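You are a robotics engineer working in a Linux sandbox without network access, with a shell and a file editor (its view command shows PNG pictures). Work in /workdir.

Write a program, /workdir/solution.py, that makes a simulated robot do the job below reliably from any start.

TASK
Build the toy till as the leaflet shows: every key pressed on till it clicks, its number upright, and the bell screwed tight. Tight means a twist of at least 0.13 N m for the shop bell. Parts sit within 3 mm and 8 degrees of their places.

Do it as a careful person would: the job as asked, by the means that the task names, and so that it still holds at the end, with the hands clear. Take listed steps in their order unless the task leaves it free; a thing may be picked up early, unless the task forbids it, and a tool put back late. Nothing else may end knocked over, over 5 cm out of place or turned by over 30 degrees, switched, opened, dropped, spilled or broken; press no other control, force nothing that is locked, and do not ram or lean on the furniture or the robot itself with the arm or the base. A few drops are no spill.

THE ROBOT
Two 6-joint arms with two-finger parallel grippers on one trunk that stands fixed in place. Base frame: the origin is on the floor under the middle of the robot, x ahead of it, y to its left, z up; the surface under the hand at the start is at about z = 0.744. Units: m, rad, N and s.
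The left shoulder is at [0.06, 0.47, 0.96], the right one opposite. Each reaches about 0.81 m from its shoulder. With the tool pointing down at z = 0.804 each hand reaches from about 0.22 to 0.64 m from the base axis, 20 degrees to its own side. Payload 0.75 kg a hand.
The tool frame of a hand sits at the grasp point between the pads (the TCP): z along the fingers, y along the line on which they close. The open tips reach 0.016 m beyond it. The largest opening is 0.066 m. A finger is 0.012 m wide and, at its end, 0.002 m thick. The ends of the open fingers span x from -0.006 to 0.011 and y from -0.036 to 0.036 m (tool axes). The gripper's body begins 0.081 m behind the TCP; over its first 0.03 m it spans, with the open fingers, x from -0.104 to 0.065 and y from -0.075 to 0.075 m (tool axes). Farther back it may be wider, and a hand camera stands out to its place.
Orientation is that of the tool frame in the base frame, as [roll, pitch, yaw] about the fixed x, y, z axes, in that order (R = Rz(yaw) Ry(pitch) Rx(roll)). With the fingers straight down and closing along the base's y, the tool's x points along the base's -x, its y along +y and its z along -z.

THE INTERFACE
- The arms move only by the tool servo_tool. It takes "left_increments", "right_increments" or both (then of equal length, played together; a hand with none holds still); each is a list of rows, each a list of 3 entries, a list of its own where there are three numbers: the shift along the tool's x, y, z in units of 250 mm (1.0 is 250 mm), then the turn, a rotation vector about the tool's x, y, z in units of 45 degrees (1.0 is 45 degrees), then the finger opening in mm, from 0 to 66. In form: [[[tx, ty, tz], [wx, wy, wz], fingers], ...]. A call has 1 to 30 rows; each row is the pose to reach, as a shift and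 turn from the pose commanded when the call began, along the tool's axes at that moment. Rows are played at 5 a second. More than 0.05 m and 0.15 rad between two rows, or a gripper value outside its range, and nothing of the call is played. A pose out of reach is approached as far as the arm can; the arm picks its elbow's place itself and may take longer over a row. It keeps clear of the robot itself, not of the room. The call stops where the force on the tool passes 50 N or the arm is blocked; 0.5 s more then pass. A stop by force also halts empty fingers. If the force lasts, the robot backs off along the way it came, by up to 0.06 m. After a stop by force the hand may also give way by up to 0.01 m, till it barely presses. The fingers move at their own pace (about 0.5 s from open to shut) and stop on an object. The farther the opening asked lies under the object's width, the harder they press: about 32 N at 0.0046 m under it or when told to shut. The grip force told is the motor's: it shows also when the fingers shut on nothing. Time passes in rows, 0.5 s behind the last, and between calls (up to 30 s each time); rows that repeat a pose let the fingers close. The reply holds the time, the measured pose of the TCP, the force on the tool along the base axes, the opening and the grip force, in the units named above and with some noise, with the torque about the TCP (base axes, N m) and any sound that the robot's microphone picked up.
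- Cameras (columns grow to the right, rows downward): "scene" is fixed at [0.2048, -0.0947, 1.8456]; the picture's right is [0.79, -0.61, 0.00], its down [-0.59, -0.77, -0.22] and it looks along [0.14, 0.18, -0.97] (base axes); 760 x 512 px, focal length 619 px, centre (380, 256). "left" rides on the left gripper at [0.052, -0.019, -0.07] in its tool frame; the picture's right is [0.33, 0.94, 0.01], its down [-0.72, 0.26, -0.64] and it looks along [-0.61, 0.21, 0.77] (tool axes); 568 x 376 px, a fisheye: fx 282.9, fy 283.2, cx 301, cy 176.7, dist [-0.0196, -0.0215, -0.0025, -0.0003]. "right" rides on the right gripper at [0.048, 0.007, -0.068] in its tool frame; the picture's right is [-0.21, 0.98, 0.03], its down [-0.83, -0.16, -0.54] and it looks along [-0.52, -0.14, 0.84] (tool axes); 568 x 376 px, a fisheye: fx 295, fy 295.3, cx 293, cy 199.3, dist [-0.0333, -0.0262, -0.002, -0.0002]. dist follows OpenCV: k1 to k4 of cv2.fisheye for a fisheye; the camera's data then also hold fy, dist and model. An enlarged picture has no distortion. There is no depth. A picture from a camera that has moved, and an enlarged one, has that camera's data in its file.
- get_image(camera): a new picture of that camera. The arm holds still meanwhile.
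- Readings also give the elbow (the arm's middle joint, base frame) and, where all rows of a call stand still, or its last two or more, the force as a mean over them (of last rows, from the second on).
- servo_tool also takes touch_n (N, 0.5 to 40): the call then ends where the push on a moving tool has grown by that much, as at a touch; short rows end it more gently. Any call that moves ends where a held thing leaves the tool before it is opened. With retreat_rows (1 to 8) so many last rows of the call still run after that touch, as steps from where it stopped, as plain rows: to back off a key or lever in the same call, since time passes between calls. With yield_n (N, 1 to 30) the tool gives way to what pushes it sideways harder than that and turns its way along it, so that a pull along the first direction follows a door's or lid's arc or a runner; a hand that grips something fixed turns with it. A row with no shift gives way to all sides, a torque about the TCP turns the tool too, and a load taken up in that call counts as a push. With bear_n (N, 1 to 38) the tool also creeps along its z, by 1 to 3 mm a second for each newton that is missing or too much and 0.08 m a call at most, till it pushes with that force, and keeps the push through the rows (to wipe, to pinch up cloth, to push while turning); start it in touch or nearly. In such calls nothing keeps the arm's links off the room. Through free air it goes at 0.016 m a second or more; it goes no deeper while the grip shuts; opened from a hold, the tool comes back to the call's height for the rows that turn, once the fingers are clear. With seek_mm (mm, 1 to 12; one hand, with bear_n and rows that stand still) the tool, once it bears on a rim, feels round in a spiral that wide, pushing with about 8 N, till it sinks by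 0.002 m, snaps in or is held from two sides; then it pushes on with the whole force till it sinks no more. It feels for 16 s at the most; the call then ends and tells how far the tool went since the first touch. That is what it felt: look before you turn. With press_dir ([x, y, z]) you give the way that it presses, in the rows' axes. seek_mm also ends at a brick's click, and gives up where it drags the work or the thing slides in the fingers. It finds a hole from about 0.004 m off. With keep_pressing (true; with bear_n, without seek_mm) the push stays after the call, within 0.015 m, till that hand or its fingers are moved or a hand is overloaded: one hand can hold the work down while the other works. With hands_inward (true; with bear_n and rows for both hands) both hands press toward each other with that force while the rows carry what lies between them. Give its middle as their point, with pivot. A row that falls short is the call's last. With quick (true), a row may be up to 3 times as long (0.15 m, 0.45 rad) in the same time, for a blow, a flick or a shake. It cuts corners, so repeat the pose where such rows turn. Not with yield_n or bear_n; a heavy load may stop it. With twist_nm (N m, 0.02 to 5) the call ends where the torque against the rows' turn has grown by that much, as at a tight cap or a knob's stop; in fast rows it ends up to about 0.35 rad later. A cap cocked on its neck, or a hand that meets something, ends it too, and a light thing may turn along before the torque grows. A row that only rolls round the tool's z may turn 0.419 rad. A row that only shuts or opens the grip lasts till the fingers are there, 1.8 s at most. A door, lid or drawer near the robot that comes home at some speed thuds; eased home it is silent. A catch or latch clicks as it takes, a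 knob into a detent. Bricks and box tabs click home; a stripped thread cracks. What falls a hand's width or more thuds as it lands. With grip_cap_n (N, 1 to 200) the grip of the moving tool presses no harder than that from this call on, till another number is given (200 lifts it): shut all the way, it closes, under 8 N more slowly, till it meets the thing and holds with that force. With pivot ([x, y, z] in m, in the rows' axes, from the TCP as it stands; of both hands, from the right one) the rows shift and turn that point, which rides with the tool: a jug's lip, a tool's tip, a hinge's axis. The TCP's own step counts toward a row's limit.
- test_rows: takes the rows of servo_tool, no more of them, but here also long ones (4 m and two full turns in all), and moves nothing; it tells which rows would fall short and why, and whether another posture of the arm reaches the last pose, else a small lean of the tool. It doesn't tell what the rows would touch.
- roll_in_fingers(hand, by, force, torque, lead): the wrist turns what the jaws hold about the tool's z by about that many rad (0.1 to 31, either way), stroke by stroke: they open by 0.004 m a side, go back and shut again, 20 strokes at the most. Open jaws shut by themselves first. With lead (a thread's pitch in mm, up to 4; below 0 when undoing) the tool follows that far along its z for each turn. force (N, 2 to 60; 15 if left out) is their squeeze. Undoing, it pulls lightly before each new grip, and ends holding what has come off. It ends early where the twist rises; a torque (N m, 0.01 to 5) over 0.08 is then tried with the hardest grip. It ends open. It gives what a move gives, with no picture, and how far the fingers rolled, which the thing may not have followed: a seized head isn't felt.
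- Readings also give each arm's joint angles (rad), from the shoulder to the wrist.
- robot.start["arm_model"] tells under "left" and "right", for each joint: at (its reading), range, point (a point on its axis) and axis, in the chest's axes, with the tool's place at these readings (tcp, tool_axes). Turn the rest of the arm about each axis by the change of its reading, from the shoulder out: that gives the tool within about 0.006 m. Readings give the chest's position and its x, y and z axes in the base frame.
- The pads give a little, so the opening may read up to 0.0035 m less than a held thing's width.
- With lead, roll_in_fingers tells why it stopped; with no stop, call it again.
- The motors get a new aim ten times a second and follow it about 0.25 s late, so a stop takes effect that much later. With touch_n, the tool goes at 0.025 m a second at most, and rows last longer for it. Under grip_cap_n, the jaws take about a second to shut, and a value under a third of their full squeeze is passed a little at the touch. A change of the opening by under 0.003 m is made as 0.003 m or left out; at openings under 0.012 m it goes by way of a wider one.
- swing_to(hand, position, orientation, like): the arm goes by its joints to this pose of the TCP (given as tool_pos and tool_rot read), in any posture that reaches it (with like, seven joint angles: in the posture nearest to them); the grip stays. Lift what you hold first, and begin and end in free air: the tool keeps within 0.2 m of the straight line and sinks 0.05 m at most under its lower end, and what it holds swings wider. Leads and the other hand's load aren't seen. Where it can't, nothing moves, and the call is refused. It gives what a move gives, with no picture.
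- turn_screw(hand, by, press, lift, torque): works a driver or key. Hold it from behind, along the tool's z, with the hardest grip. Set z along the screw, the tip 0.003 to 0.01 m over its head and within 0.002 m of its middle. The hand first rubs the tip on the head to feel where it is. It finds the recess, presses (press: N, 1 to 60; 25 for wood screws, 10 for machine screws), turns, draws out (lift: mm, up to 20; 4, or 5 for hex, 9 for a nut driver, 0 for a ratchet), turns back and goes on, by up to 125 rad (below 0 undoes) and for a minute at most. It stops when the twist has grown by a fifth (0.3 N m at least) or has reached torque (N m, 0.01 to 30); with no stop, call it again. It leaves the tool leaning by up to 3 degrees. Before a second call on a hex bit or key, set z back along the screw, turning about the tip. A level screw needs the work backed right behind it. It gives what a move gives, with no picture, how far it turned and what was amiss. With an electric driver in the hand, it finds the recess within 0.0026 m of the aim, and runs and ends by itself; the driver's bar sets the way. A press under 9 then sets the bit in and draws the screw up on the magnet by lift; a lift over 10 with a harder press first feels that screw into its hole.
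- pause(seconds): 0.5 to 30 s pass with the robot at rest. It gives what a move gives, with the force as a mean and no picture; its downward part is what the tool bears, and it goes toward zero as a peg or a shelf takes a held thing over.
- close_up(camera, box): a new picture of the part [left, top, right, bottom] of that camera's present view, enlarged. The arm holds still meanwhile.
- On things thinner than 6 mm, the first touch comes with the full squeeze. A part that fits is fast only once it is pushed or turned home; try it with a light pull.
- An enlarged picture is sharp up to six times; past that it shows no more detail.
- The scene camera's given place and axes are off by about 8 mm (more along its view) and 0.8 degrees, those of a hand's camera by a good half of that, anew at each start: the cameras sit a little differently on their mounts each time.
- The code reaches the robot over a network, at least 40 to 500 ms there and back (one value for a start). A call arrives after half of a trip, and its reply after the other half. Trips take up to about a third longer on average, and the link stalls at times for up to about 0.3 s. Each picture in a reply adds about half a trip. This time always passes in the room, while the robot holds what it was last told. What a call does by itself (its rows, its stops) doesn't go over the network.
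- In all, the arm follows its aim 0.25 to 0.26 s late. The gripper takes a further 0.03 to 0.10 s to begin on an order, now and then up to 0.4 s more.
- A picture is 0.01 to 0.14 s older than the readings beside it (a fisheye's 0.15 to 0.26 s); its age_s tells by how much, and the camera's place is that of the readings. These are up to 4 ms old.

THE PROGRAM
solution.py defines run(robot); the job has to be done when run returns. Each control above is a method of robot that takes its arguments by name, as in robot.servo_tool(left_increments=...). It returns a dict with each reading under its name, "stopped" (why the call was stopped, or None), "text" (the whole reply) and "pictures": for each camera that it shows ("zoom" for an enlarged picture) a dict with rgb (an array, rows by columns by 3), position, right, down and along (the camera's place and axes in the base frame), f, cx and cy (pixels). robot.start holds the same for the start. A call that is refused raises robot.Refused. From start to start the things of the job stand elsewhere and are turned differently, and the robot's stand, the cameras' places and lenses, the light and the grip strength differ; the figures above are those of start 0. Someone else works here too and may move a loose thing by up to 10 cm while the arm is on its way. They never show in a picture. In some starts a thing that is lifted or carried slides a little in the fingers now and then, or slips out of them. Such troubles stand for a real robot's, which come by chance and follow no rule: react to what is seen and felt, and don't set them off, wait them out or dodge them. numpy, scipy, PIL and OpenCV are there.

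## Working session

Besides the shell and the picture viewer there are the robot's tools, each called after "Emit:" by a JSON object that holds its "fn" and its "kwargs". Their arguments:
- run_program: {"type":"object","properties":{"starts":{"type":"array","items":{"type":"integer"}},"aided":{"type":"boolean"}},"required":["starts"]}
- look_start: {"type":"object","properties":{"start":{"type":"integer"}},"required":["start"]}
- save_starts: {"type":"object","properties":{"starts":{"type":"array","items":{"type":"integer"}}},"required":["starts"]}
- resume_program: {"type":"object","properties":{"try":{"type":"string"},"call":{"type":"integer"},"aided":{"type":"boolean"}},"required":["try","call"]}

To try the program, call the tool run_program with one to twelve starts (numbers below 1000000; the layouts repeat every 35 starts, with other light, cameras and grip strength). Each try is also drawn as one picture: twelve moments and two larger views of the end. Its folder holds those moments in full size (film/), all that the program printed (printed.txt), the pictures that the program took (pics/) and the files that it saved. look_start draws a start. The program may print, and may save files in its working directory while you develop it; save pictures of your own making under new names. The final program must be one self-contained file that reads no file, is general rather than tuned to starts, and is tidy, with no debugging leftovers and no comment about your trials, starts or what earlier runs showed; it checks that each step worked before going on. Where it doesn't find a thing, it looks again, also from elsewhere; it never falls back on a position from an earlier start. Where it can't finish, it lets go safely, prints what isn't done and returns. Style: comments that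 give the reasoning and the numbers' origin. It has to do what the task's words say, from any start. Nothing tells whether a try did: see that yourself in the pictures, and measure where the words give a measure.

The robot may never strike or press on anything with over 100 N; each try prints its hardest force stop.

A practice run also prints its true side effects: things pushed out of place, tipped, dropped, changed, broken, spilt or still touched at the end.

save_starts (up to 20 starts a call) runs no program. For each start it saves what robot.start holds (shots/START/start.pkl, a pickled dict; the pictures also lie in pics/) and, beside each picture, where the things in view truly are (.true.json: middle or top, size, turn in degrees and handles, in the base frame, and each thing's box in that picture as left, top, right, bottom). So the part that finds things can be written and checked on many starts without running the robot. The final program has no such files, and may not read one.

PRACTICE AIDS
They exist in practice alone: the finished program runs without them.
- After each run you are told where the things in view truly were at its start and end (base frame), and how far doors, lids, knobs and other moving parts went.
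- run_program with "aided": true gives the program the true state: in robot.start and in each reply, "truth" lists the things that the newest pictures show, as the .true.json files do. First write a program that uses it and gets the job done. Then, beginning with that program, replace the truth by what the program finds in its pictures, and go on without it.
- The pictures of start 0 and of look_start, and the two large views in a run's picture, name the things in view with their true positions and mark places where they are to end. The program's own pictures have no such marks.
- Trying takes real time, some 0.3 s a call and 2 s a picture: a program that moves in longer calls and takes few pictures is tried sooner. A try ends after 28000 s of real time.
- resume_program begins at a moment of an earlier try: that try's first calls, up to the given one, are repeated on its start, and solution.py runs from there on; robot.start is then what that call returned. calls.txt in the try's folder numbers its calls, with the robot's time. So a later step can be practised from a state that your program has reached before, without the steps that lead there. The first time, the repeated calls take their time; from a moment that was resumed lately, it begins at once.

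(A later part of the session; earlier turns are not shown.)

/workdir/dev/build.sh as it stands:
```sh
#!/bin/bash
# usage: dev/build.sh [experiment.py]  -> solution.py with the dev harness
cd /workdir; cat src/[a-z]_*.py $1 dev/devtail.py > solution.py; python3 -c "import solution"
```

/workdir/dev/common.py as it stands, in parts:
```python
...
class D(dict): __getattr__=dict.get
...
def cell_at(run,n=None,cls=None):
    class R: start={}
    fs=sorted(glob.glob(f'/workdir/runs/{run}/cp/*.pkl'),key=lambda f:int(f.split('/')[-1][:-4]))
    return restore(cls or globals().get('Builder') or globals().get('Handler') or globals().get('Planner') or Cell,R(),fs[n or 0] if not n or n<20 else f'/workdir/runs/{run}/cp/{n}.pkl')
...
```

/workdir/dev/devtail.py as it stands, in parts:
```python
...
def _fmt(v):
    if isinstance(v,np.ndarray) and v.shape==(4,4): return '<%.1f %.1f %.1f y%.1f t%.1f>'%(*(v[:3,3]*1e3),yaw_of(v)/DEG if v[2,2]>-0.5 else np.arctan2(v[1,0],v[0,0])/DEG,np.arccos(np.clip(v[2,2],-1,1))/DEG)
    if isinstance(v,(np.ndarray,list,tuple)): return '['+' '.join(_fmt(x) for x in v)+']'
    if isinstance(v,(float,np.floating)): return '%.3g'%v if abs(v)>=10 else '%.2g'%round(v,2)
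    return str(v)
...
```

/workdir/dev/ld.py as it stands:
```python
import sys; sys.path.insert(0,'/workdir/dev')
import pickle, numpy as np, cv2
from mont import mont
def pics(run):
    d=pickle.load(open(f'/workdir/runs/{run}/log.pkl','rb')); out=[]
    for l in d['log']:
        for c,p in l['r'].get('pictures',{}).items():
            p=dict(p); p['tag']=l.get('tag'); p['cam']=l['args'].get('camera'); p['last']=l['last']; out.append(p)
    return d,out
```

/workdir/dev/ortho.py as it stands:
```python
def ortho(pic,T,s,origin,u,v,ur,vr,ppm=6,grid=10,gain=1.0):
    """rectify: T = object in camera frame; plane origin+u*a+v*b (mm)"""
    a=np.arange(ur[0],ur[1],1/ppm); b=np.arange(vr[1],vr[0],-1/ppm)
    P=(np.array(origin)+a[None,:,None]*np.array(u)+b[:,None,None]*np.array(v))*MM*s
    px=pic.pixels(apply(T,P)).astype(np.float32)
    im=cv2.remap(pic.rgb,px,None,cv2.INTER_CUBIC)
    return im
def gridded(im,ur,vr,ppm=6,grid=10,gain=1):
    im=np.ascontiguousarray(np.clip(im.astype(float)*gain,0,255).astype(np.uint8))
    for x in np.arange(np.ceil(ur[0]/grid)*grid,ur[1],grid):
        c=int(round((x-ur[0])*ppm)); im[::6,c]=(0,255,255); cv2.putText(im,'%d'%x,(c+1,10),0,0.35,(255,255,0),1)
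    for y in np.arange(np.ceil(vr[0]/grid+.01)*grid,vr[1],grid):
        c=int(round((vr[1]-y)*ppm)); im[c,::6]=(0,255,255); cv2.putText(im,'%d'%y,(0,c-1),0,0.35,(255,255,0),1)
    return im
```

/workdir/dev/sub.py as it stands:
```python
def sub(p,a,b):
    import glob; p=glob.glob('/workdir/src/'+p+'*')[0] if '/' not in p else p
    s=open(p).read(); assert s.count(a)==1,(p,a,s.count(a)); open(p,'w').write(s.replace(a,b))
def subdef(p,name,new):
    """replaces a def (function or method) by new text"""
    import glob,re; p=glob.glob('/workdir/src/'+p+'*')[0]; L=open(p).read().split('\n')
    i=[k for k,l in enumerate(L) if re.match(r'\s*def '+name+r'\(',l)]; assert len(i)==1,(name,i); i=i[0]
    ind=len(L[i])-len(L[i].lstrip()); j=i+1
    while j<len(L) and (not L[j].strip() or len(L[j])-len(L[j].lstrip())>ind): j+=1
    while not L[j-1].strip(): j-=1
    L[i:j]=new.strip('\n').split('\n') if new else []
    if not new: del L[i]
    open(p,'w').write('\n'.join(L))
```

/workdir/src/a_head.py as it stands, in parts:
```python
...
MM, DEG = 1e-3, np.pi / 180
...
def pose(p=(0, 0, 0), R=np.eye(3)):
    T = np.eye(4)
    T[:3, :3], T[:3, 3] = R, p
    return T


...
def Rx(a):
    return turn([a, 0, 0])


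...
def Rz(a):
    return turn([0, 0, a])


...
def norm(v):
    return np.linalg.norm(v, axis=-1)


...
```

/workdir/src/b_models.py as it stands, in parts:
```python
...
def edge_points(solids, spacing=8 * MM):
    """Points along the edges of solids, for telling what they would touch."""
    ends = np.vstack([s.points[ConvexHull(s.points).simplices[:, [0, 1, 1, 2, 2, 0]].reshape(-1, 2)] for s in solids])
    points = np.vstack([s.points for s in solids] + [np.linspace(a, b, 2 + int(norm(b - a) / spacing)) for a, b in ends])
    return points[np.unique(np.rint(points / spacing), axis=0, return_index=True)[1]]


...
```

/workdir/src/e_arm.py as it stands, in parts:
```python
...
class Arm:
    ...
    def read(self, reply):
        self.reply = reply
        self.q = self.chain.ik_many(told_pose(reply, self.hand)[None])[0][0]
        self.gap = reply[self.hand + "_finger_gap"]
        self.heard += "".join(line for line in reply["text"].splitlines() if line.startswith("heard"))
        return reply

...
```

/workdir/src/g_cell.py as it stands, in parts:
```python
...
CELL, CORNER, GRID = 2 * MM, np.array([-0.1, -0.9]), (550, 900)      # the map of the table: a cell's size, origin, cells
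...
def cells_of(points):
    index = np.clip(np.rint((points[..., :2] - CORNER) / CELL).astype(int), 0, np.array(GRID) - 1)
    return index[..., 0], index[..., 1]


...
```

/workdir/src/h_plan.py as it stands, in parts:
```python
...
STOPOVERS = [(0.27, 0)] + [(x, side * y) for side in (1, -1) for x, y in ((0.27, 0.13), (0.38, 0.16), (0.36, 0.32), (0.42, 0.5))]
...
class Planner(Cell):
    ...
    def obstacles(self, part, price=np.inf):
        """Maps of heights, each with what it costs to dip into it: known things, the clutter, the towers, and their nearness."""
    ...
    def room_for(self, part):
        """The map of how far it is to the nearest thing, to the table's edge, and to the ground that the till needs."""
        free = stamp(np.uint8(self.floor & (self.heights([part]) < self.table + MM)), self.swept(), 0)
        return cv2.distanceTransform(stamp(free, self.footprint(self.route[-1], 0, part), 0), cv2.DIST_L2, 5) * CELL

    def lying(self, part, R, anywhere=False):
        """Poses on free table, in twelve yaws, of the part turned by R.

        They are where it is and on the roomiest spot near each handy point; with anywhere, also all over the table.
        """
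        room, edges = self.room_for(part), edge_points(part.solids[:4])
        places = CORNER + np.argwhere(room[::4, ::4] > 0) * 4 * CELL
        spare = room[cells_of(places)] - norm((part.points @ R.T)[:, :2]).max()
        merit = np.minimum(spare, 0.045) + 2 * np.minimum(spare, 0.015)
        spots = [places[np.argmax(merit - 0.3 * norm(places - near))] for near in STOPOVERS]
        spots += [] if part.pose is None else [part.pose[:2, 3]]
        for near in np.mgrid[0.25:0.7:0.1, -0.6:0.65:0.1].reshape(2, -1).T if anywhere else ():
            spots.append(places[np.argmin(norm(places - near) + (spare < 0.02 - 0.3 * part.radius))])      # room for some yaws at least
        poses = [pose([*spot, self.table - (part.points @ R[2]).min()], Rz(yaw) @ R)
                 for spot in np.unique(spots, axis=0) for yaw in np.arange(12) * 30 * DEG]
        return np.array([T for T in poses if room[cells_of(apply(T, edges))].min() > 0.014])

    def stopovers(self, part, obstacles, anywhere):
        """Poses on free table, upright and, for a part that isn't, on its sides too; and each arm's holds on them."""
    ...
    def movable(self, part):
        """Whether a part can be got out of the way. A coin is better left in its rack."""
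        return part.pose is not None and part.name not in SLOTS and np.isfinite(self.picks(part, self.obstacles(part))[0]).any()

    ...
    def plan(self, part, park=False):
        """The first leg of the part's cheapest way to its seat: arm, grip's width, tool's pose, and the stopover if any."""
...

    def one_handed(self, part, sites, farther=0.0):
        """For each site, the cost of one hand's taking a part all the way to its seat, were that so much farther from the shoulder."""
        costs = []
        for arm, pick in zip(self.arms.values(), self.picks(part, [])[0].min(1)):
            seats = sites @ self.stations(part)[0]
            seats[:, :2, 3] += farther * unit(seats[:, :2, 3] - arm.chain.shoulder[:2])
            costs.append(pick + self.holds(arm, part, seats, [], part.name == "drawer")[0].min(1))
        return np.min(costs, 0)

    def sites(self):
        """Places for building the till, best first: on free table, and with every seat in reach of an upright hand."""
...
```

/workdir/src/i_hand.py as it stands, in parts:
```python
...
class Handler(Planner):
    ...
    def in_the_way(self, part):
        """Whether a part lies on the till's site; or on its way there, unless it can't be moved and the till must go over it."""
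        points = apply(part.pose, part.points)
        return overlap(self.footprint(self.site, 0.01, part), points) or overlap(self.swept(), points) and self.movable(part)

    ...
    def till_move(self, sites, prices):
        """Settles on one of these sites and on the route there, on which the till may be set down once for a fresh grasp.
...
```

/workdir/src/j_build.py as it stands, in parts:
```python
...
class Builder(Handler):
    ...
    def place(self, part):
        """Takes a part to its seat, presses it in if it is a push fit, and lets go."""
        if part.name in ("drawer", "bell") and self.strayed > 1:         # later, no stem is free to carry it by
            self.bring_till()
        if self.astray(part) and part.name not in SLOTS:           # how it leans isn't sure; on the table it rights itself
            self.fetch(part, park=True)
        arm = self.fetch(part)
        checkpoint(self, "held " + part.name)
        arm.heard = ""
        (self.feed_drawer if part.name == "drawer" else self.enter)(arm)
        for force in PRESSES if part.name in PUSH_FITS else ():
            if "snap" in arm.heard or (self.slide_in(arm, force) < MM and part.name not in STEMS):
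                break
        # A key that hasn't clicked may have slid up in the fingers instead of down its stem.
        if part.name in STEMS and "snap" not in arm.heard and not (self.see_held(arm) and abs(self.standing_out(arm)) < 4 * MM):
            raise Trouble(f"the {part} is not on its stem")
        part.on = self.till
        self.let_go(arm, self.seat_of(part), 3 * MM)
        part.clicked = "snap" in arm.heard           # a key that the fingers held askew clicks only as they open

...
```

```bash
cd /workdir && cat > /tmp/e1.py <<'E'
exec(open('/workdir/dev/sub.py').read())
subdef('h_plan','lying','''
    def lying(self, part, R, anywhere=False):
        """Poses on free table, with 14 mm for a finger all round, of the part turned by R and then by twelve yaws.

        They are where it is and on the roomiest spot near each handy point; with anywhere, also every 8 cm all over the table.
        """
        room, edges, poses = self.room_for(part), edge_points(part.solids[:4]), []
        places = CORNER + np.argwhere(room[::4, ::4] > 0.6 * part.radius) * 4 * CELL
        places = places if part.pose is None else np.vstack([part.pose[:2, 3], places])
        remoteness = [0.3 * norm(places - near) for near in STOPOVERS]
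        remoteness += [norm(places - near) for near in np.mgrid[0.26:0.7:0.08, -0.56:0.6:0.08].reshape(2, -1).T if anywhere]
        for turned in (Rz(yaw) @ R for yaw in np.arange(12) * 30 * DEG):
            spare = room[cells_of(places[:, None] + edges @ turned[:2].T)].min(1)
            merit = np.where(spare > 0.014, np.minimum(spare, 0.045), -1)
            best = np.unique([*np.argmax(merit - remoteness, 1)] + [0] * (part.pose is not None))
            poses += [pose([*places[k], self.table - (part.points @ R[2]).min()], turned) for k in best if merit[k] > 0]
        return np.array(poses)
''')
E
python3 /tmp/e1.py; cat > /tmp/t3.py <<'E'
exec(open('/workdir/dev/common.py').read())
def note(*a): print(*[_fmt(v) for v in a])
c=cell_at('054_start239',380)
d=c.parts['drawer']
for xy,yaw in(((0.746,-0.59),-60),((0.62,-0.2),0),((0.65,-0.65),90)):
    d.pose=pose([*xy,c.table],Rz(yaw*DEG)); t=time.time()
    try:
        for _ in range(4):
            s=c.plan(d)[3]
            if s is None: break
            d.pose=s
    except Trouble as e: print(e)
    print(time.time()-t)
import resource; print(resource.getrusage(0).ru_maxrss/1024)
E
OMP_NUM_THREADS=1 python3 /tmp/t3.py; cat dev/t_plan2.py
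```

```text
plan drawer left inf inf <0.0 0.0 0.0 y0.0 t90.0> <540.0 292.0 733.5 y180.0 t0.0>
no hand can take the drawer from where it lies
1.943603515625
plan drawer left inf inf <0.0 0.0 0.0 y0.0 t90.0> <540.0 292.0 733.5 y180.0 t0.0>
no hand can take the drawer from where it lies
1.841317892074585
plan drawer left inf inf <0.0 0.0 0.0 y0.0 t90.0> <540.0 292.0 733.5 y180.0 t0.0>
no hand can take the drawer from where it lies
1.843371868133545
397.796875
src=open('/workdir/dev/t_tow.py').read(); exec(src[:src.index('for L,r in sorted')])
for L,r in sorted(runs)[int(sys.argv[1])::2]:
    c=cell_at(r); t0=time.time()
    S,C=c.sites(); note=lambda *a: a[0]=='till_move' and globals().update(TM=a) or a[0]=='plan' and globals().update(PL=a); arm,k,leg=c.till_move(S,C); P=c.loose
    msg=['%.0f/%.0f'%(C[0],TM[1]),len(leg),_fmt(c.site)[1:-6],'%.0fs'%(time.time()-t0),'park']
    for p in sorted(P,key=lambda p:-p.pose[1,3]):
        w=c.in_the_way(p); b=c.shielded(p,c.site[None])[0]
        if w or b and c.movable(p):
            try: at=p.pose[:2,3]; p.pose=c.plan(p,True)[3]; msg.append(p.name+('' if w else '*%s(%.1f)'%(_fmt(at),PL[3])))
            except Trouble as e: msg.append('!'+p.name)
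    msg+=['| still']+[p.name for p in P if c.shielded(p,c.site[None])[0]]+['|']
    c.put(c.till,c.site); c.route=[c.site]
    for p in P:
        try:
            worst=0
            for i in range(5):
                a,w,tool,stop=c.plan(p); worst=max(worst,PL[3])
                if stop is None: break
                p.pose=stop
            if i or worst>3: msg.append(f'{p.name}{"+"*i}'+'(%.0f)'%worst*int(worst>3))
        except Trouble as e: msg.append('!'+p.name)
        p.pose=c.till.pose@p.place; p.on=c.till
    print(L,*msg,flush=True)
```

```bash
cd /workdir && cat > /tmp/t4.py <<'E'
exec(open('/workdir/dev/common.py').read())
def note(*a): print(*[_fmt(v) for v in a])
c=cell_at('054_start239',380)
d=c.parts['drawer']
d.pose=pose([0.746,-0.59,c.table],Rz(-60*DEG))
note(len(c.route),c.route[0],c.route[-1],d.radius)
room=c.room_for(d)
for x in np.arange(0.66,0.25,-0.04): print('%.2f'%x,[int(1e3*room[cells_of(np.array([x,y]))]) for y in np.arange(0.2,-0.21,-0.04)])
ob=c.obstacles(d)
poses,costs=c.stopovers(d,ob,True); P=np.array(poses); m=costs.min(2); print(len(P))
k=np.abs(P[:,1,3])<0.14
for T,a,b in list(zip(P[k],*m[:,k]))[:20]: note(T,a,b)
E
OMP_NUM_THREADS=1 python3 /tmp/t4.py
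```

```text
1 <401.4 -60.4 735.0 y-165.4 t0.2> <401.4 -60.4 735.0 y-165.4 t0.2> 0.11
0.66 [53, 50, 53, 17, 2, 9, 19, 43, 50, 56, 61]
0.62 [25, 35, 63, 47, 41, 49, 57, 75, 68, 78, 101]
0.58 [0, 12, 52, 77, 67, 57, 47, 36, 28, 48, 82]
0.54 [7, 8, 47, 39, 28, 18, 8, 0, 0, 33, 73]
0.50 [23, 25, 48, 13, 0, 0, 0, 0, 0, 23, 62]
0.46 [61, 61, 51, 12, 0, 0, 0, 0, 0, 14, 52]
0.42 [30, 57, 61, 22, 0, 0, 0, 0, 0, 4, 42]
0.38 [4, 42, 71, 32, 0, 0, 0, 0, 0, 0, 32]
0.34 [29, 52, 81, 43, 4, 0, 0, 0, 0, 0, 22]
0.30 [14, 54, 62, 53, 14, 0, 0, 0, 0, 0, 14]
0.26 [26, 23, 22, 18, 14, 0, 2, 8, 6, 2, 2]
306
```

```bash
cd /workdir && cat > /tmp/e1.py <<'E'
exec(open('/workdir/dev/sub.py').read())
subdef('h_plan','lying','''
    def lying(self, part, R, anywhere=False):
        """Poses on free table, in many yaws, of the part turned by R: where it is, and on the roomiest spot near each handy point.

        These leave 14 mm for a finger all round. With anywhere, spots all over the table are added, and the arm's own 4 mm of error will do.
        """
        room, edges, poses = self.room_for(part), edge_points(part.solids[:4]), []
        places = CORNER + np.argwhere(room[::3, ::3] > 0.55 * part.radius) * 3 * CELL
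        places = places if part.pose is None else np.vstack([part.pose[:2, 3], places])
        remoteness = [0.3 * norm(places - near) for near in STOPOVERS]
        remoteness += [norm(places - near) for near in np.mgrid[0.26:0.7:0.08, -0.56:0.6:0.08].reshape(2, -1).T if anywhere]
        for turned in (Rz(yaw * DEG) @ R for yaw in range(0, 360, 15 if anywhere else 30)):
            spare = room[cells_of(places[:, None] + edges @ turned[:2].T)].min(1)
            merit = np.where(spare > (4 if anywhere else 14) * MM, np.minimum(spare, 0.045), -1)
            best = np.unique([*np.argmax(merit - remoteness, 1)] + [0] * (part.pose is not None))
            poses += [pose([*places[k], self.table - (part.points @ R[2]).min()], turned) for k in best if merit[k] > 0]
        return np.array(poses)
''')
sub('h_plan','''    def one_handed(self''','''    def stranded(self, part):
        """Whether a part can be taken up, yet not be brought to its seat."""
        try:
            self.plan(part)
        except Trouble:
            return self.movable(part)
        return False

    def one_handed(self''')
sub('j_build','''        if part.name in ("drawer", "bell") and self.strayed > 1:         # later, no stem is free to carry it by
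''','''        if part.name == "drawer" and self.stranded(part):                # then the till must face the other hand
            self.site = None
        if self.site is None or part.name in ("drawer", "bell") and self.strayed > 1:       # later, no stem is free to carry it by
''')
E
python3 /tmp/e1.py; cat >> /tmp/t3.py <<'E'
d.pose=pose([0.746,-0.59,c.table],Rz(-60*DEG)); t=time.time(); c.till_move(*c.sites()); print(time.time()-t,[p.name for p in c.loose if c.in_the_way(p)])
for n,R in(('5',np.eye(3)),('5',Rx(np.pi)),('gold',Rx(np.pi/2)),('display',Rx(np.pi/2))):
    p=c.parts[n]; p.pose=pose([0.4,0.4,c.table+0.01],R); t=time.time(); print(n,len(c.stopovers(p,c.obstacles(p),True)[0]),time.time()-t,resource.getrusage(0).ru_maxrss/1024)
E
OMP_NUM_THREADS=1 python3 /tmp/t3.py
```

```text
plan drawer right 0.74 5.1 <668.5 -571.7 770.5 y120.0 t157.5> <356.0 132.0 733.5 y0.0 t0.0>
plan drawer left 0.34 1.1 <356.0 109.5 767.0 y-90.0 t180.0> None
5.538240909576416
plan drawer right 0.14 4.3 <569.0 -258.0 770.6 y180.0 t172.5> <332.0 126.0 733.5 y0.0 t0.0>
plan drawer left 0.36 1.1 <332.0 103.5 767.0 y-90.0 t180.0> None
4.970637321472168
plan drawer right 0.3 4.4 <592.0 -651.6 770.6 y90.0 t172.5> <338.0 108.0 733.5 y-165.0 t0.0>
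plan drawer left 0.03 0.76 <332.2 129.7 767.0 y105.0 t180.0> None
5.047656774520874
390.81640625
site <400.0 -20.0 733.5 y0.0 t0.0> 19.3
till_move 24.6 right <27.9 -4.6 72.5 y-90.0 t165.0> <380.0 -20.0 733.5 y0.0 t0.0> 12
5.821185350418091 []
5 1957 2.141428232192993 390.81640625
5 9785 6.6778724193573 390.81640625
gold 1953 11.591630220413208 457.99609375
display 8911 8.654825925827026 457.99609375
```

```bash
cd /workdir && (OMP_NUM_THREADS=1 python3 dev/t_plan2.py 0 > /tmp/p0.txt 2>&1 & OMP_NUM_THREADS=1 python3 dev/t_plan2.py 1 > /tmp/p1.txt 2>&1; wait); sort -n /tmp/p0.txt /tmp/p1.txt | cut -c1-190
```

```text
0 8/12 13 360.0 -0.0 744.8 y-165.0 6s park 9 5 0 2 | still | bell+ 8+
1 19/21 13 420.0 -0.0 736.2 y-165.0 5s park total 1 9 2 roll bell post | still |
2 12/18 13 380.0 -0.0 740.2 y-165.0 6s park 7 0 4 2 8 3 bell | still | display+
3 14/15 13 380.0 20.0 741.7 y-165.0 5s park 9 2 6 4 5 3 7 total 0 1 | still |
4 15/21 13 400.0 -0.0 737.6 y-165.0 6s park 8 5 0 1 4 total 9 display | still | 7+
5 14/27 9 400.0 20.0 746.6 y-165.0 8s park total 6 0 5 9 display 2 | still | roll+
6 12/19 13 380.0 -0.0 741.7 y-165.0 5s park 2 3 9 total 6 0 post | still |
7 10/12 13 380.0 -0.0 735.5 y-165.0 5s park total 9 1 bell | still | 5+
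8 25/39 9 420.0 -20.0 742.9 y-150.0 9s park 4 9 8 5 1 2 3 6 post | still |
9 18/25 13 420.0 -0.0 747.1 y-165.0 6s park 5 drawer 6 total 0 9 3 bell | still |
10 12/17 13 400.0 -0.0 741.5 y-165.0 6s park total 5 0 2 9 3 | still | bell+ 8+(4)
11 13/25 9 380.0 20.0 735.7 y-165.0 8s park total 1 6 7 0 8 roll | still |
12 17/20 13 420.0 -20.0 743.6 y-150.0 5s park 3 5 2 bell | still | 7+ 8+ display+
13 13/20 13 380.0 20.0 732.8 y-165.0 6s park 3 8 0 5 4 6 2 roll display | still |
14 13/28 7 380.0 -20.0 740.9 y-165.0 10s park total 0 8 6 7 1 roll | still |
15 15/20 13 400.0 -0.0 734.5 y-150.0 6s park 9 8 1 5 | still | 4(11) display+(4)
16 13/17 13 380.0 -0.0 731.1 y-165.0 6s park 7 5 2 6 4 total 0 | still | 8+
17 14/17 13 380.0 -20.0 740.5 y-165.0 6s park 4 8 0 3 5*[0.59 0.06](2.0) 2 total | still | 9+
18 12/18 13 380.0 -40.0 739.1 y-165.0 8s park total 7 9 3 8 roll 0 | still | 5+(7)
19 14/23 13 400.0 -0.0 737.9 y-150.0 8s park 4 2 total 7 5 6 1 bell | still | display+
20 13/15 13 360.0 -20.0 747.0 y180.0 5s park 2 6 total 4 8*[0.56 0.03](0.9) 9 3 1 7 5 roll 0 | still |
21 24/49 7 420.0 -0.0 729.0 y-165.0 10s park total 5 7 3 6 9 roll 1 bell | still | 2+
22 7/8 13 360.0 -0.0 740.3 y180.0 5s park 1 2 6 8 9 | still |
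23 10/12 13 360.0 -0.0 745.1 y-165.0 5s park 6 9 5 0 3 total 7 4 1 | still |
24 13/18 13 400.0 -0.0 734.3 y-165.0 6s park 7 4 2 5 9 | still |
25 16/27 8 400.0 20.0 739.7 y-165.0 8s park 3 1 2 0 5 4 8 9 | still |
26 14/19 13 400.0 -0.0 731.6 y-165.0 6s park 3 6 total 7 1 0 8 roll | still | bell+ 9+
27 13/17 13 360.0 -40.0 729.5 y180.0 6s park 5 4 0 7 roll bell | still | 8+ 2+
28 22/25 13 400.0 20.0 729.9 y-165.0 5s park 0 total 8 5 2 7 6 3 bell roll | still |
29 18/20 13 400.0 -60.0 733.6 y-165.0 5s park total 5 drawer 3 4 0 9 7 roll 2 | still | bell+(13)
30 13/15 13 360.0 -0.0 748.4 y180.0 5s park 5 2 7 3 total roll | still | 8+ 4+ 6+ 1+
31 16/18 13 400.0 -0.0 738.3 y-165.0 5s park 4 7 2 5 9 1 total*[0.62 0.02](2.3) 3 | still | drawer+
32 15/20 13 360.0 60.0 732.8 y180.0 5s park total 2 5 9 0 1 post | still | 3(5) roll+
33 9/11 13 360.0 40.0 737.2 y-165.0 5s park 0 1 2 6 total | still | 5(11)
34 11/16 13 360.0 20.0 737.7 y-165.0 6s park 1 9 7 bell post roll | still | total+
```

```bash
cd /workdir && dev/build.sh && python3 -c "import ast;ast.parse(open('solution.py').read())" && wc -l solution.py
```

```text
2545 solution.py
```

Emit:
{"fn": "run_program", "kwargs": {"starts": [294,309,292,295,329,344,336,323]}}

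```text
start 294: the program ran to its end; ended at 1849 s after 1200 calls; force stops 0; side effects: none; picture: runs/060_start294/film.png
truly, at the start (base frame, m): till body middle [0.554, -0.013, 0.779], turned -83.0 degrees; cash insert middle [0.523, 0.238, 0.757], turned 171.0 degrees; display post middle [0.457, -0.386, 0.773], turned -26.0 degrees; price display middle [0.327, -0.317, 0.76], turned -118.0 degrees; paper roll middle [0.391, -0.076, 0.756], turned -48.0 degrees; gold play coin middle [0.387, -0.221, 0.761], turned 90.0 degrees; silver play coin middle [0.392, -0.314, 0.759], turned 93.0 degrees; brown play coin middle [0.39, -0.268, 0.757], turned 93.0 degrees; number five key middle [0.248, 0.411, 0.748], turned -16.0 degrees; number seven key middle [0.352, 0.032, 0.748], turned -22.0 degrees; number two key middle [0.366, 0.339, 0.748], turned -4.0 degrees; number nine key middle [0.29, 0.232, 0.748], turned -76.0 degrees; number one key middle [0.421, 0.028, 0.748], turned -35.0 degrees; number zero key middle [0.536, 0.124, 0.748], turned 61.0 degrees; number eight key middle [0.268, 0.112, 0.748], turned -140.0 degrees; number three key middle [0.459, 0.447, 0.748], turned 145.0 degrees
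truly, at the end (base frame, m): till body middle [0.378, -0.034, 0.779], turned -175.0 degrees; cash insert middle [0.375, 0.002, 0.763], turned -175.0 degrees; display post middle [0.431, -0.089, 0.823], turned 5.0 degrees; price display middle [0.43, -0.089, 0.863], turned -175.0 degrees; paper roll middle [0.306, -0.092, 0.809], turned 5.0 degrees; gold play coin middle [0.299, -0.038, 0.807], turned -175.0 degrees; silver play coin middle [0.295, -0.008, 0.805], turned -174.0 degrees; brown play coin middle [0.293, 0.021, 0.803], turned -174.0 degrees; number five key middle [0.423, -0.008, 0.797], turned -175.0 degrees; number seven key middle [0.461, -0.04, 0.797], turned -174.0 degrees; number two key middle [0.419, 0.027, 0.797], turned -175.0 degrees; number nine key middle [0.391, -0.047, 0.797], turned -175.0 degrees; number one key middle [0.455, 0.03, 0.797], turned -174.0 degrees; number zero key middle [0.347, 0.02, 0.797], turned -175.0 degrees; number eight key middle [0.426, -0.044, 0.797], turned -175.0 degrees; number three key middle [0.384, 0.024, 0.797], turned -175.0 degrees
the till is not seen where it was
the till is not seen where it was
bell: tightened with 0.21 N m
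The till is built.
real 1702 s, cpu 104 s, 443 MB

start 309: the program ran to its end; ended at 1758 s after 1038 calls; force stops 0; side effects: none; picture: runs/060_start309/film.png
truly, at the start (base frame, m): till body middle [0.561, -0.237, 0.776], turned -88.0 degrees; cash insert middle [0.586, -0.001, 0.753], turned 11.0 degrees; display post middle [0.623, -0.601, 0.77], turned -79.0 degrees; price display middle [0.336, -0.361, 0.756], turned -152.0 degrees; paper roll middle [0.364, -0.272, 0.751], turned 143.0 degrees; gold play coin middle [0.354, -0.54, 0.757], turned 76.0 degrees; silver play coin middle [0.377, -0.442, 0.755], turned 76.0 degrees; brown play coin middle [0.365, -0.492, 0.753], turned 76.0 degrees; number five key middle [0.423, 0.063, 0.743], turned 25.0 degrees; number seven key middle [0.404, -0.214, 0.743], turned 60.0 degrees; number two key middle [0.427, -0.33, 0.743], turned -64.0 degrees; number nine key middle [0.359, -0.162, 0.743], turned -20.0 degrees; number one key middle [0.377, 0.215, 0.743], turned 118.0 degrees; number zero key middle [0.315, -0.108, 0.743], turned 46.0 degrees; number eight key middle [0.532, 0.179, 0.743], turned -147.0 degrees; number three key middle [0.404, -0.038, 0.743], turned -66.0 degrees
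truly, at the end (base frame, m): till body middle [0.393, -0.061, 0.776], turned -166.0 degrees; cash insert middle [0.385, -0.024, 0.759], turned -166.0 degrees; display post middle [0.459, -0.11, 0.825], turned -76.0 degrees; price display middle [0.46, -0.111, 0.867], turned -166.0 degrees; paper roll middle [0.325, -0.135, 0.809], turned -166.0 degrees; gold play coin middle [0.31, -0.078, 0.806], turned -166.0 degrees; silver play coin middle [0.301, -0.046, 0.804], turned -166.0 degrees; brown play coin middle [0.294, -0.014, 0.802], turned -166.0 degrees; number five key middle [0.438, -0.025, 0.796], turned -166.0 degrees; number seven key middle [0.484, -0.053, 0.796], turned -166.0 degrees; number two key middle [0.428, 0.012, 0.796], turned -166.0 degrees; number nine key middle [0.41, -0.072, 0.796], turned -166.0 degrees; number one key middle [0.466, 0.022, 0.796], turned -166.0 degrees; number zero key middle [0.351, -0.007, 0.796], turned -166.0 degrees; number eight key middle [0.447, -0.063, 0.796], turned -166.0 degrees; number three key middle [0.391, 0.003, 0.796], turned -166.0 degrees
bell: tightened with 0.24 N m
The till is built.
real 1544 s, cpu 89 s, 524 MB

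start 292: the program ran to its end; ended at 1974 s after 1175 calls; force stops 0; side effects: none; picture: runs/060_start292/film.png
truly, at the start (base frame, m): till body middle [0.493, -0.055, 0.784], turned -96.0 degrees; cash insert middle [0.433, 0.226, 0.761], turned -175.0 degrees; display post middle [0.229, -0.197, 0.778], turned 17.0 degrees; price display middle [0.541, -0.34, 0.764], turned 121.0 degrees; paper roll middle [0.248, 0.033, 0.76], turned -176.0 degrees; gold play coin middle [0.309, -0.26, 0.765], turned 83.0 degrees; silver play coin middle [0.297, -0.359, 0.763], turned 83.0 degrees; brown play coin middle [0.303, -0.311, 0.761], turned -94.0 degrees; number five key middle [0.344, 0.081, 0.751], turned 13.0 degrees; number seven key middle [0.568, 0.233, 0.751], turned -13.0 degrees; number two key middle [0.334, -0.072, 0.751], turned -170.0 degrees; number nine key middle [0.605, 0.308, 0.751], turned -159.0 degrees; number one key middle [0.238, -0.025, 0.751], turned -144.0 degrees; number zero key middle [0.229, -0.101, 0.751], turned 171.0 degrees; number eight key middle [0.338, 0.36, 0.751], turned -91.0 degrees; number three key middle [0.418, 0.108, 0.751], turned -32.0 degrees
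truly, at the end (base frame, m): till body middle [0.374, 0.022, 0.784], turned -165.0 degrees; cash insert middle [0.365, 0.058, 0.767], turned -165.0 degrees; display post middle [0.44, -0.026, 0.832], turned -75.0 degrees; price display middle [0.44, -0.025, 0.874], turned -165.0 degrees; paper roll middle [0.308, -0.053, 0.817], turned 15.0 degrees; gold play coin middle [0.29, 0.003, 0.814], turned 15.0 degrees; silver play coin middle [0.282, 0.034, 0.812], turned -165.0 degrees; brown play coin middle [0.274, 0.065, 0.81], turned 15.0 degrees; number five key middle [0.417, 0.058, 0.804], turned -165.0 degrees; number seven key middle [0.464, 0.031, 0.804], turned -165.0 degrees; number two key middle [0.407, 0.095, 0.804], turned -165.0 degrees; number nine key middle [0.39, 0.011, 0.804], turned -165.0 degrees; number one key middle [0.444, 0.105, 0.804], turned -165.0 degrees; number zero key middle [0.331, 0.074, 0.804], turned -165.0 degrees; number eight key middle [0.427, 0.021, 0.804], turned -165.0 degrees; number three key middle [0.37, 0.085, 0.804], turned -164.0 degrees
the left arm was stopped: stopped in row 5 (left hand): the held thing left the tool; the commanded pose is now the measured one
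bell: tightened with 0.21 N m
The till is built.
real 1698 s, cpu 119 s, 475 MB

start 295: the program ran to its end; ended at 1256 s after 966 calls; force stops 0; side effects: none; picture: runs/060_start295/film.png
truly, at the start (base frame, m): till body middle [0.538, -0.064, 0.77], turned -112.0 degrees; cash insert middle [0.595, 0.354, 0.749], turned -6.0 degrees; display post middle [0.685, 0.13, 0.764], turned -42.0 degrees; price display middle [0.746, -0.362, 0.752], turned -41.0 degrees; paper roll middle [0.437, -0.243, 0.748], turned 163.0 degrees; gold play coin middle [0.438, -0.432, 0.753], turned 78.0 degrees; silver play coin middle [0.456, -0.345, 0.751], turned 78.0 degrees; brown play coin middle [0.447, -0.389, 0.749], turned 78.0 degrees; number five key middle [0.324, 0.007, 0.741], turned -133.0 degrees; number seven key middle [0.406, 0.366, 0.741], turned -31.0 degrees; number two key middle [0.435, 0.241, 0.741], turned -71.0 degrees; number nine key middle [0.401, 0.212, 0.741], turned 80.0 degrees; number one key middle [0.425, 0.02, 0.741], turned 128.0 degrees; number zero key middle [0.586, 0.125, 0.741], turned 141.0 degrees; number eight key middle [0.39, 0.054, 0.741], turned 18.0 degrees; number three key middle [0.655, 0.207, 0.741], turned -116.0 degrees
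truly, at the end (base frame, m): till body middle [0.393, 0.007, 0.77], turned -168.0 degrees; cash insert middle [0.387, 0.04, 0.755], turned -168.0 degrees; display post middle [0.449, -0.038, 0.812], turned -78.0 degrees; price display middle [0.448, -0.039, 0.85], turned -168.0 degrees; paper roll middle [0.331, -0.055, 0.799], turned -168.0 degrees; gold play coin middle [0.32, -0.005, 0.796], turned -169.0 degrees; silver play coin middle [0.313, 0.023, 0.795], turned 12.0 degrees; brown play coin middle [0.307, 0.05, 0.793], turned -167.0 degrees; number five key middle [0.433, 0.037, 0.788], turned -168.0 degrees; number seven key middle [0.473, 0.011, 0.788], turned -168.0 degrees; number two key middle [0.425, 0.07, 0.788], turned -168.0 degrees; number nine key middle [0.407, -0.003, 0.788], turned -168.0 degrees; number one key middle [0.458, 0.077, 0.788], turned -168.0 degrees; number zero key middle [0.358, 0.056, 0.788], turned -168.0 degrees; number eight key middle [0.44, 0.004, 0.788], turned -168.0 degrees; number three key middle [0.392, 0.063, 0.788], turned -167.0 degrees
bell: tightened with 0.21 N m
The till is built.
real 1268 s, cpu 73 s, 414 MB

start 329: the program ran to its end; ended at 1352 s after 1070 calls; force stops 0; side effects: none; picture: runs/060_start329/film.png
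truly, at the start (base frame, m): till body middle [0.554, -0.013, 0.779], turned -83.0 degrees; cash insert middle [0.523, 0.238, 0.757], turned 171.0 degrees; display post middle [0.457, -0.386, 0.773], turned -26.0 degrees; price display middle [0.327, -0.317, 0.76], turned -118.0 degrees; paper roll middle [0.391, -0.076, 0.756], turned -48.0 degrees; gold play coin middle [0.387, -0.221, 0.761], turned 90.0 degrees; silver play coin middle [0.392, -0.314, 0.759], turned 93.0 degrees; brown play coin middle [0.39, -0.268, 0.757], turned 93.0 degrees; number five key middle [0.248, 0.411, 0.748], turned -16.0 degrees; number seven key middle [0.352, 0.032, 0.748], turned -22.0 degrees; number two key middle [0.366, 0.339, 0.748], turned -4.0 degrees; number nine key middle [0.29, 0.232, 0.748], turned -76.0 degrees; number one key middle [0.421, 0.028, 0.748], turned -35.0 degrees; number zero key middle [0.536, 0.124, 0.748], turned 61.0 degrees; number eight key middle [0.268, 0.112, 0.748], turned -140.0 degrees; number three key middle [0.459, 0.447, 0.748], turned 145.0 degrees
truly, at the end (base frame, m): till body middle [0.377, -0.027, 0.779], turned -169.0 degrees; cash insert middle [0.371, 0.007, 0.763], turned -169.0 degrees; display post middle [0.434, -0.076, 0.823], turned 11.0 degrees; price display middle [0.434, -0.077, 0.863], turned -168.0 degrees; paper roll middle [0.312, -0.092, 0.809], turned -169.0 degrees; gold play coin middle [0.297, -0.039, 0.807], turned -169.0 degrees; silver play coin middle [0.292, -0.009, 0.805], turned -169.0 degrees; brown play coin middle [0.288, 0.019, 0.803], turned -169.0 degrees; number five key middle [0.419, 0.003, 0.797], turned -169.0 degrees; number seven key middle [0.46, -0.025, 0.797], turned -169.0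 degrees; number two key middle [0.412, 0.038, 0.797], turned -169.0 degrees; number nine key middle [0.391, -0.039, 0.797], turned -169.0 degrees; number one key middle [0.447, 0.045, 0.797], turned -169.0 degrees; number zero key middle [0.34, 0.024, 0.797], turned -169.0 degrees; number eight key middle [0.426, -0.032, 0.797], turned -169.0 degrees; number three key middle [0.377, 0.031, 0.797], turned -169.0 degrees
something lies where the key 1 was to be set down
bell: tightened with 0.28 N m
The till is built.
real 1372 s, cpu 93 s, 447 MB

start 344: the program ran to its end; ended at 1402 s after 1048 calls; force stops 0; side effects: none; picture: runs/060_start344/film.png
truly, at the start (base frame, m): till body middle [0.561, -0.237, 0.776], turned -88.0 degrees; cash insert middle [0.586, 0.0, 0.753], turned 12.0 degrees; display post middle [0.623, -0.601, 0.77], turned -79.0 degrees; price display middle [0.336, -0.361, 0.756], turned -152.0 degrees; paper roll middle [0.364, -0.272, 0.751], turned 143.0 degrees; gold play coin middle [0.354, -0.54, 0.757], turned 76.0 degrees; silver play coin middle [0.378, -0.442, 0.755], turned 76.0 degrees; brown play coin middle [0.365, -0.492, 0.753], turned 76.0 degrees; number five key middle [0.423, 0.063, 0.743], turned 25.0 degrees; number seven key middle [0.404, -0.214, 0.743], turned 60.0 degrees; number two key middle [0.427, -0.33, 0.743], turned -64.0 degrees; number nine key middle [0.359, -0.162, 0.743], turned -20.0 degrees; number one key middle [0.377, 0.215, 0.743], turned 118.0 degrees; number zero key middle [0.315, -0.108, 0.743], turned 46.0 degrees; number eight key middle [0.532, 0.179, 0.743], turned -147.0 degrees; number three key middle [0.404, -0.037, 0.743], turned -66.0 degrees
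truly, at the end (base frame, m): till body middle [0.415, -0.082, 0.776], turned -166.0 degrees; cash insert middle [0.406, -0.045, 0.759], turned -166.0 degrees; display post middle [0.481, -0.132, 0.825], turned -76.0 degrees; price display middle [0.48, -0.132, 0.867], turned -165.0 degrees; paper roll middle [0.348, -0.157, 0.809], turned -165.0 degrees; gold play coin middle [0.332, -0.099, 0.806], turned -166.0 degrees; silver play coin middle [0.322, -0.068, 0.804], turned -165.0 degrees; brown play coin middle [0.314, -0.037, 0.802], turned -166.0 degrees; number five key middle [0.459, -0.046, 0.796], turned -166.0 degrees; number seven key middle [0.506, -0.074, 0.796], turned -166.0 degrees; number two key middle [0.449, -0.009, 0.796], turned -166.0 degrees; number nine key middle [0.431, -0.093, 0.796], turned -166.0 degrees; number one key middle [0.487, 0.001, 0.796], turned -166.0 degrees; number zero key middle [0.373, -0.029, 0.796], turned -166.0 degrees; number eight key middle [0.469, -0.084, 0.796], turned -166.0 degrees; number three key middle [0.412, -0.019, 0.796], turned -166.0 degrees
bell: tightened with 0.26 N m
The till is built.
real 1387 s, cpu 108 s, 508 MB

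start 336: the program ran to its end; ended at 1666 s after 1250 calls; force stops 1, the hardest at 50 N; side effects: none; picture: runs/060_start336/film.png
truly, at the start (base frame, m): till body middle [0.57, 0.018, 0.773], turned 84.0 degrees; cash insert middle [0.591, 0.424, 0.749], turned 112.0 degrees; display post middle [0.414, -0.369, 0.767], turned 59.0 degrees; price display middle [0.589, -0.311, 0.753], turned 151.0 degrees; paper roll middle [0.345, 0.065, 0.748], turned 79.0 degrees; gold play coin middle [0.395, -0.158, 0.754], turned 99.0 degrees; silver play coin middle [0.412, -0.258, 0.751], turned 99.0 degrees; brown play coin middle [0.404, -0.209, 0.749], turned 99.0 degrees; number five key middle [0.327, 0.228, 0.739], turned 92.0 degrees; number seven key middle [0.439, 0.218, 0.739], turned -109.0 degrees; number two key middle [0.647, 0.184, 0.739], turned -35.0 degrees; number nine key middle [0.33, 0.134, 0.739], turned 104.0 degrees; number one key middle [0.403, 0.054, 0.739], turned 20.0 degrees; number zero key middle [0.415, 0.348, 0.739], turned 91.0 degrees; number eight key middle [0.673, 0.28, 0.739], turned -144.0 degrees; number three key middle [0.477, 0.201, 0.739], turned 154.0 degrees
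truly, at the end (base frame, m): till body middle [0.424, -0.007, 0.773], turned -164.0 degrees; cash insert middle [0.413, 0.029, 0.756], turned -164.0 degrees; display post middle [0.492, -0.055, 0.822], turned 106.0 degrees; price display middle [0.492, -0.054, 0.865], turned -164.0 degrees; paper roll middle [0.358, -0.085, 0.807], turned -164.0 degrees; gold play coin middle [0.338, -0.027, 0.804], turned -165.0 degrees; silver play coin middle [0.329, 0.005, 0.801], turned -164.0 degrees; brown play coin middle [0.321, 0.035, 0.799], turned -165.0 degrees; number five key middle [0.467, 0.03, 0.793], turned -164.0 degrees; number seven key middle [0.515, 0.003, 0.793], turned -165.0 degrees; number two key middle [0.456, 0.068, 0.793], turned -164.0 degrees; number nine key middle [0.44, -0.018, 0.793], turned -164.0 degrees; number one key middle [0.494, 0.078, 0.793], turned -164.0 degrees; number zero key middle [0.379, 0.045, 0.793], turned -164.0 degrees; number eight key middle [0.478, -0.007, 0.793], turned -164.0 degrees; number three key middle [0.419, 0.057, 0.793], turned -164.0 degrees
bell: tightened with 0.24 N m
The till is built.
real 1584 s, cpu 128 s, 454 MB

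start 323: the program ran to its end; ended at 1616 s after 1079 calls; force stops 0; side effects: none; picture: runs/060_start323/film.png
truly, at the start (base frame, m): till body middle [0.598, -0.096, 0.783], turned -69.0 degrees; cash insert middle [0.577, 0.301, 0.76], turned -165.0 degrees; display post middle [0.38, -0.157, 0.777], turned 24.0 degrees; price display middle [0.328, -0.277, 0.763], turned 108.0 degrees; paper roll middle [0.612, -0.407, 0.758], turned 0.0 degrees; gold play coin middle [0.42, -0.418, 0.764], turned -76.0 degrees; silver play coin middle [0.395, -0.32, 0.762], turned -76.0 degrees; brown play coin middle [0.408, -0.37, 0.76], turned 104.0 degrees; number five key middle [0.308, 0.069, 0.75], turned 85.0 degrees; number seven key middle [0.466, 0.205, 0.75], turned -82.0 degrees; number two key middle [0.428, 0.007, 0.75], turned -4.0 degrees; number nine key middle [0.322, 0.167, 0.75], turned -89.0 degrees; number one key middle [0.394, 0.069, 0.75], turned 62.0 degrees; number zero key middle [0.46, 0.312, 0.75], turned 95.0 degrees; number eight key middle [0.478, 0.099, 0.75], turned -157.0 degrees; number three key middle [0.437, -0.074, 0.75], turned 16.0 degrees
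truly, at the end (base frame, m): till body middle [0.41, -0.019, 0.783], turned -151.0 degrees; cash insert middle [0.391, 0.013, 0.766], turned -151.0 degrees; display post middle [0.486, -0.051, 0.832], turned -61.0 degrees; price display middle [0.486, -0.051, 0.875], turned -151.0 degrees; paper roll middle [0.365, -0.108, 0.817], turned 29.0 degrees; gold play coin middle [0.334, -0.056, 0.814], turned 29.0 degrees; silver play coin middle [0.316, -0.029, 0.811], turned -151.0 degrees; brown play coin middle [0.302, -0.001, 0.809], turned -151.0 degrees; number five key middle [0.443, 0.026, 0.803], turned -152.0 degrees; number seven key middle [0.496, 0.011, 0.803], turned -151.0 degrees; number two key middle [0.425, 0.06, 0.803], turned -151.0 degrees; number nine key middle [0.428, -0.026, 0.803], turned -151.0 degrees; number one key middle [0.458, 0.079, 0.803], turned -151.0 degrees; number zero key middle [0.355, 0.022, 0.803], turned -151.0 degrees; number eight key middle [0.462, -0.008, 0.803], turned -151.0 degrees; number three key middle [0.391, 0.042, 0.803], turned -151.0 degrees
bell: tightened with 0.23 N m
The till is built.
real 1488 s, cpu 91 s, 386 MB
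```

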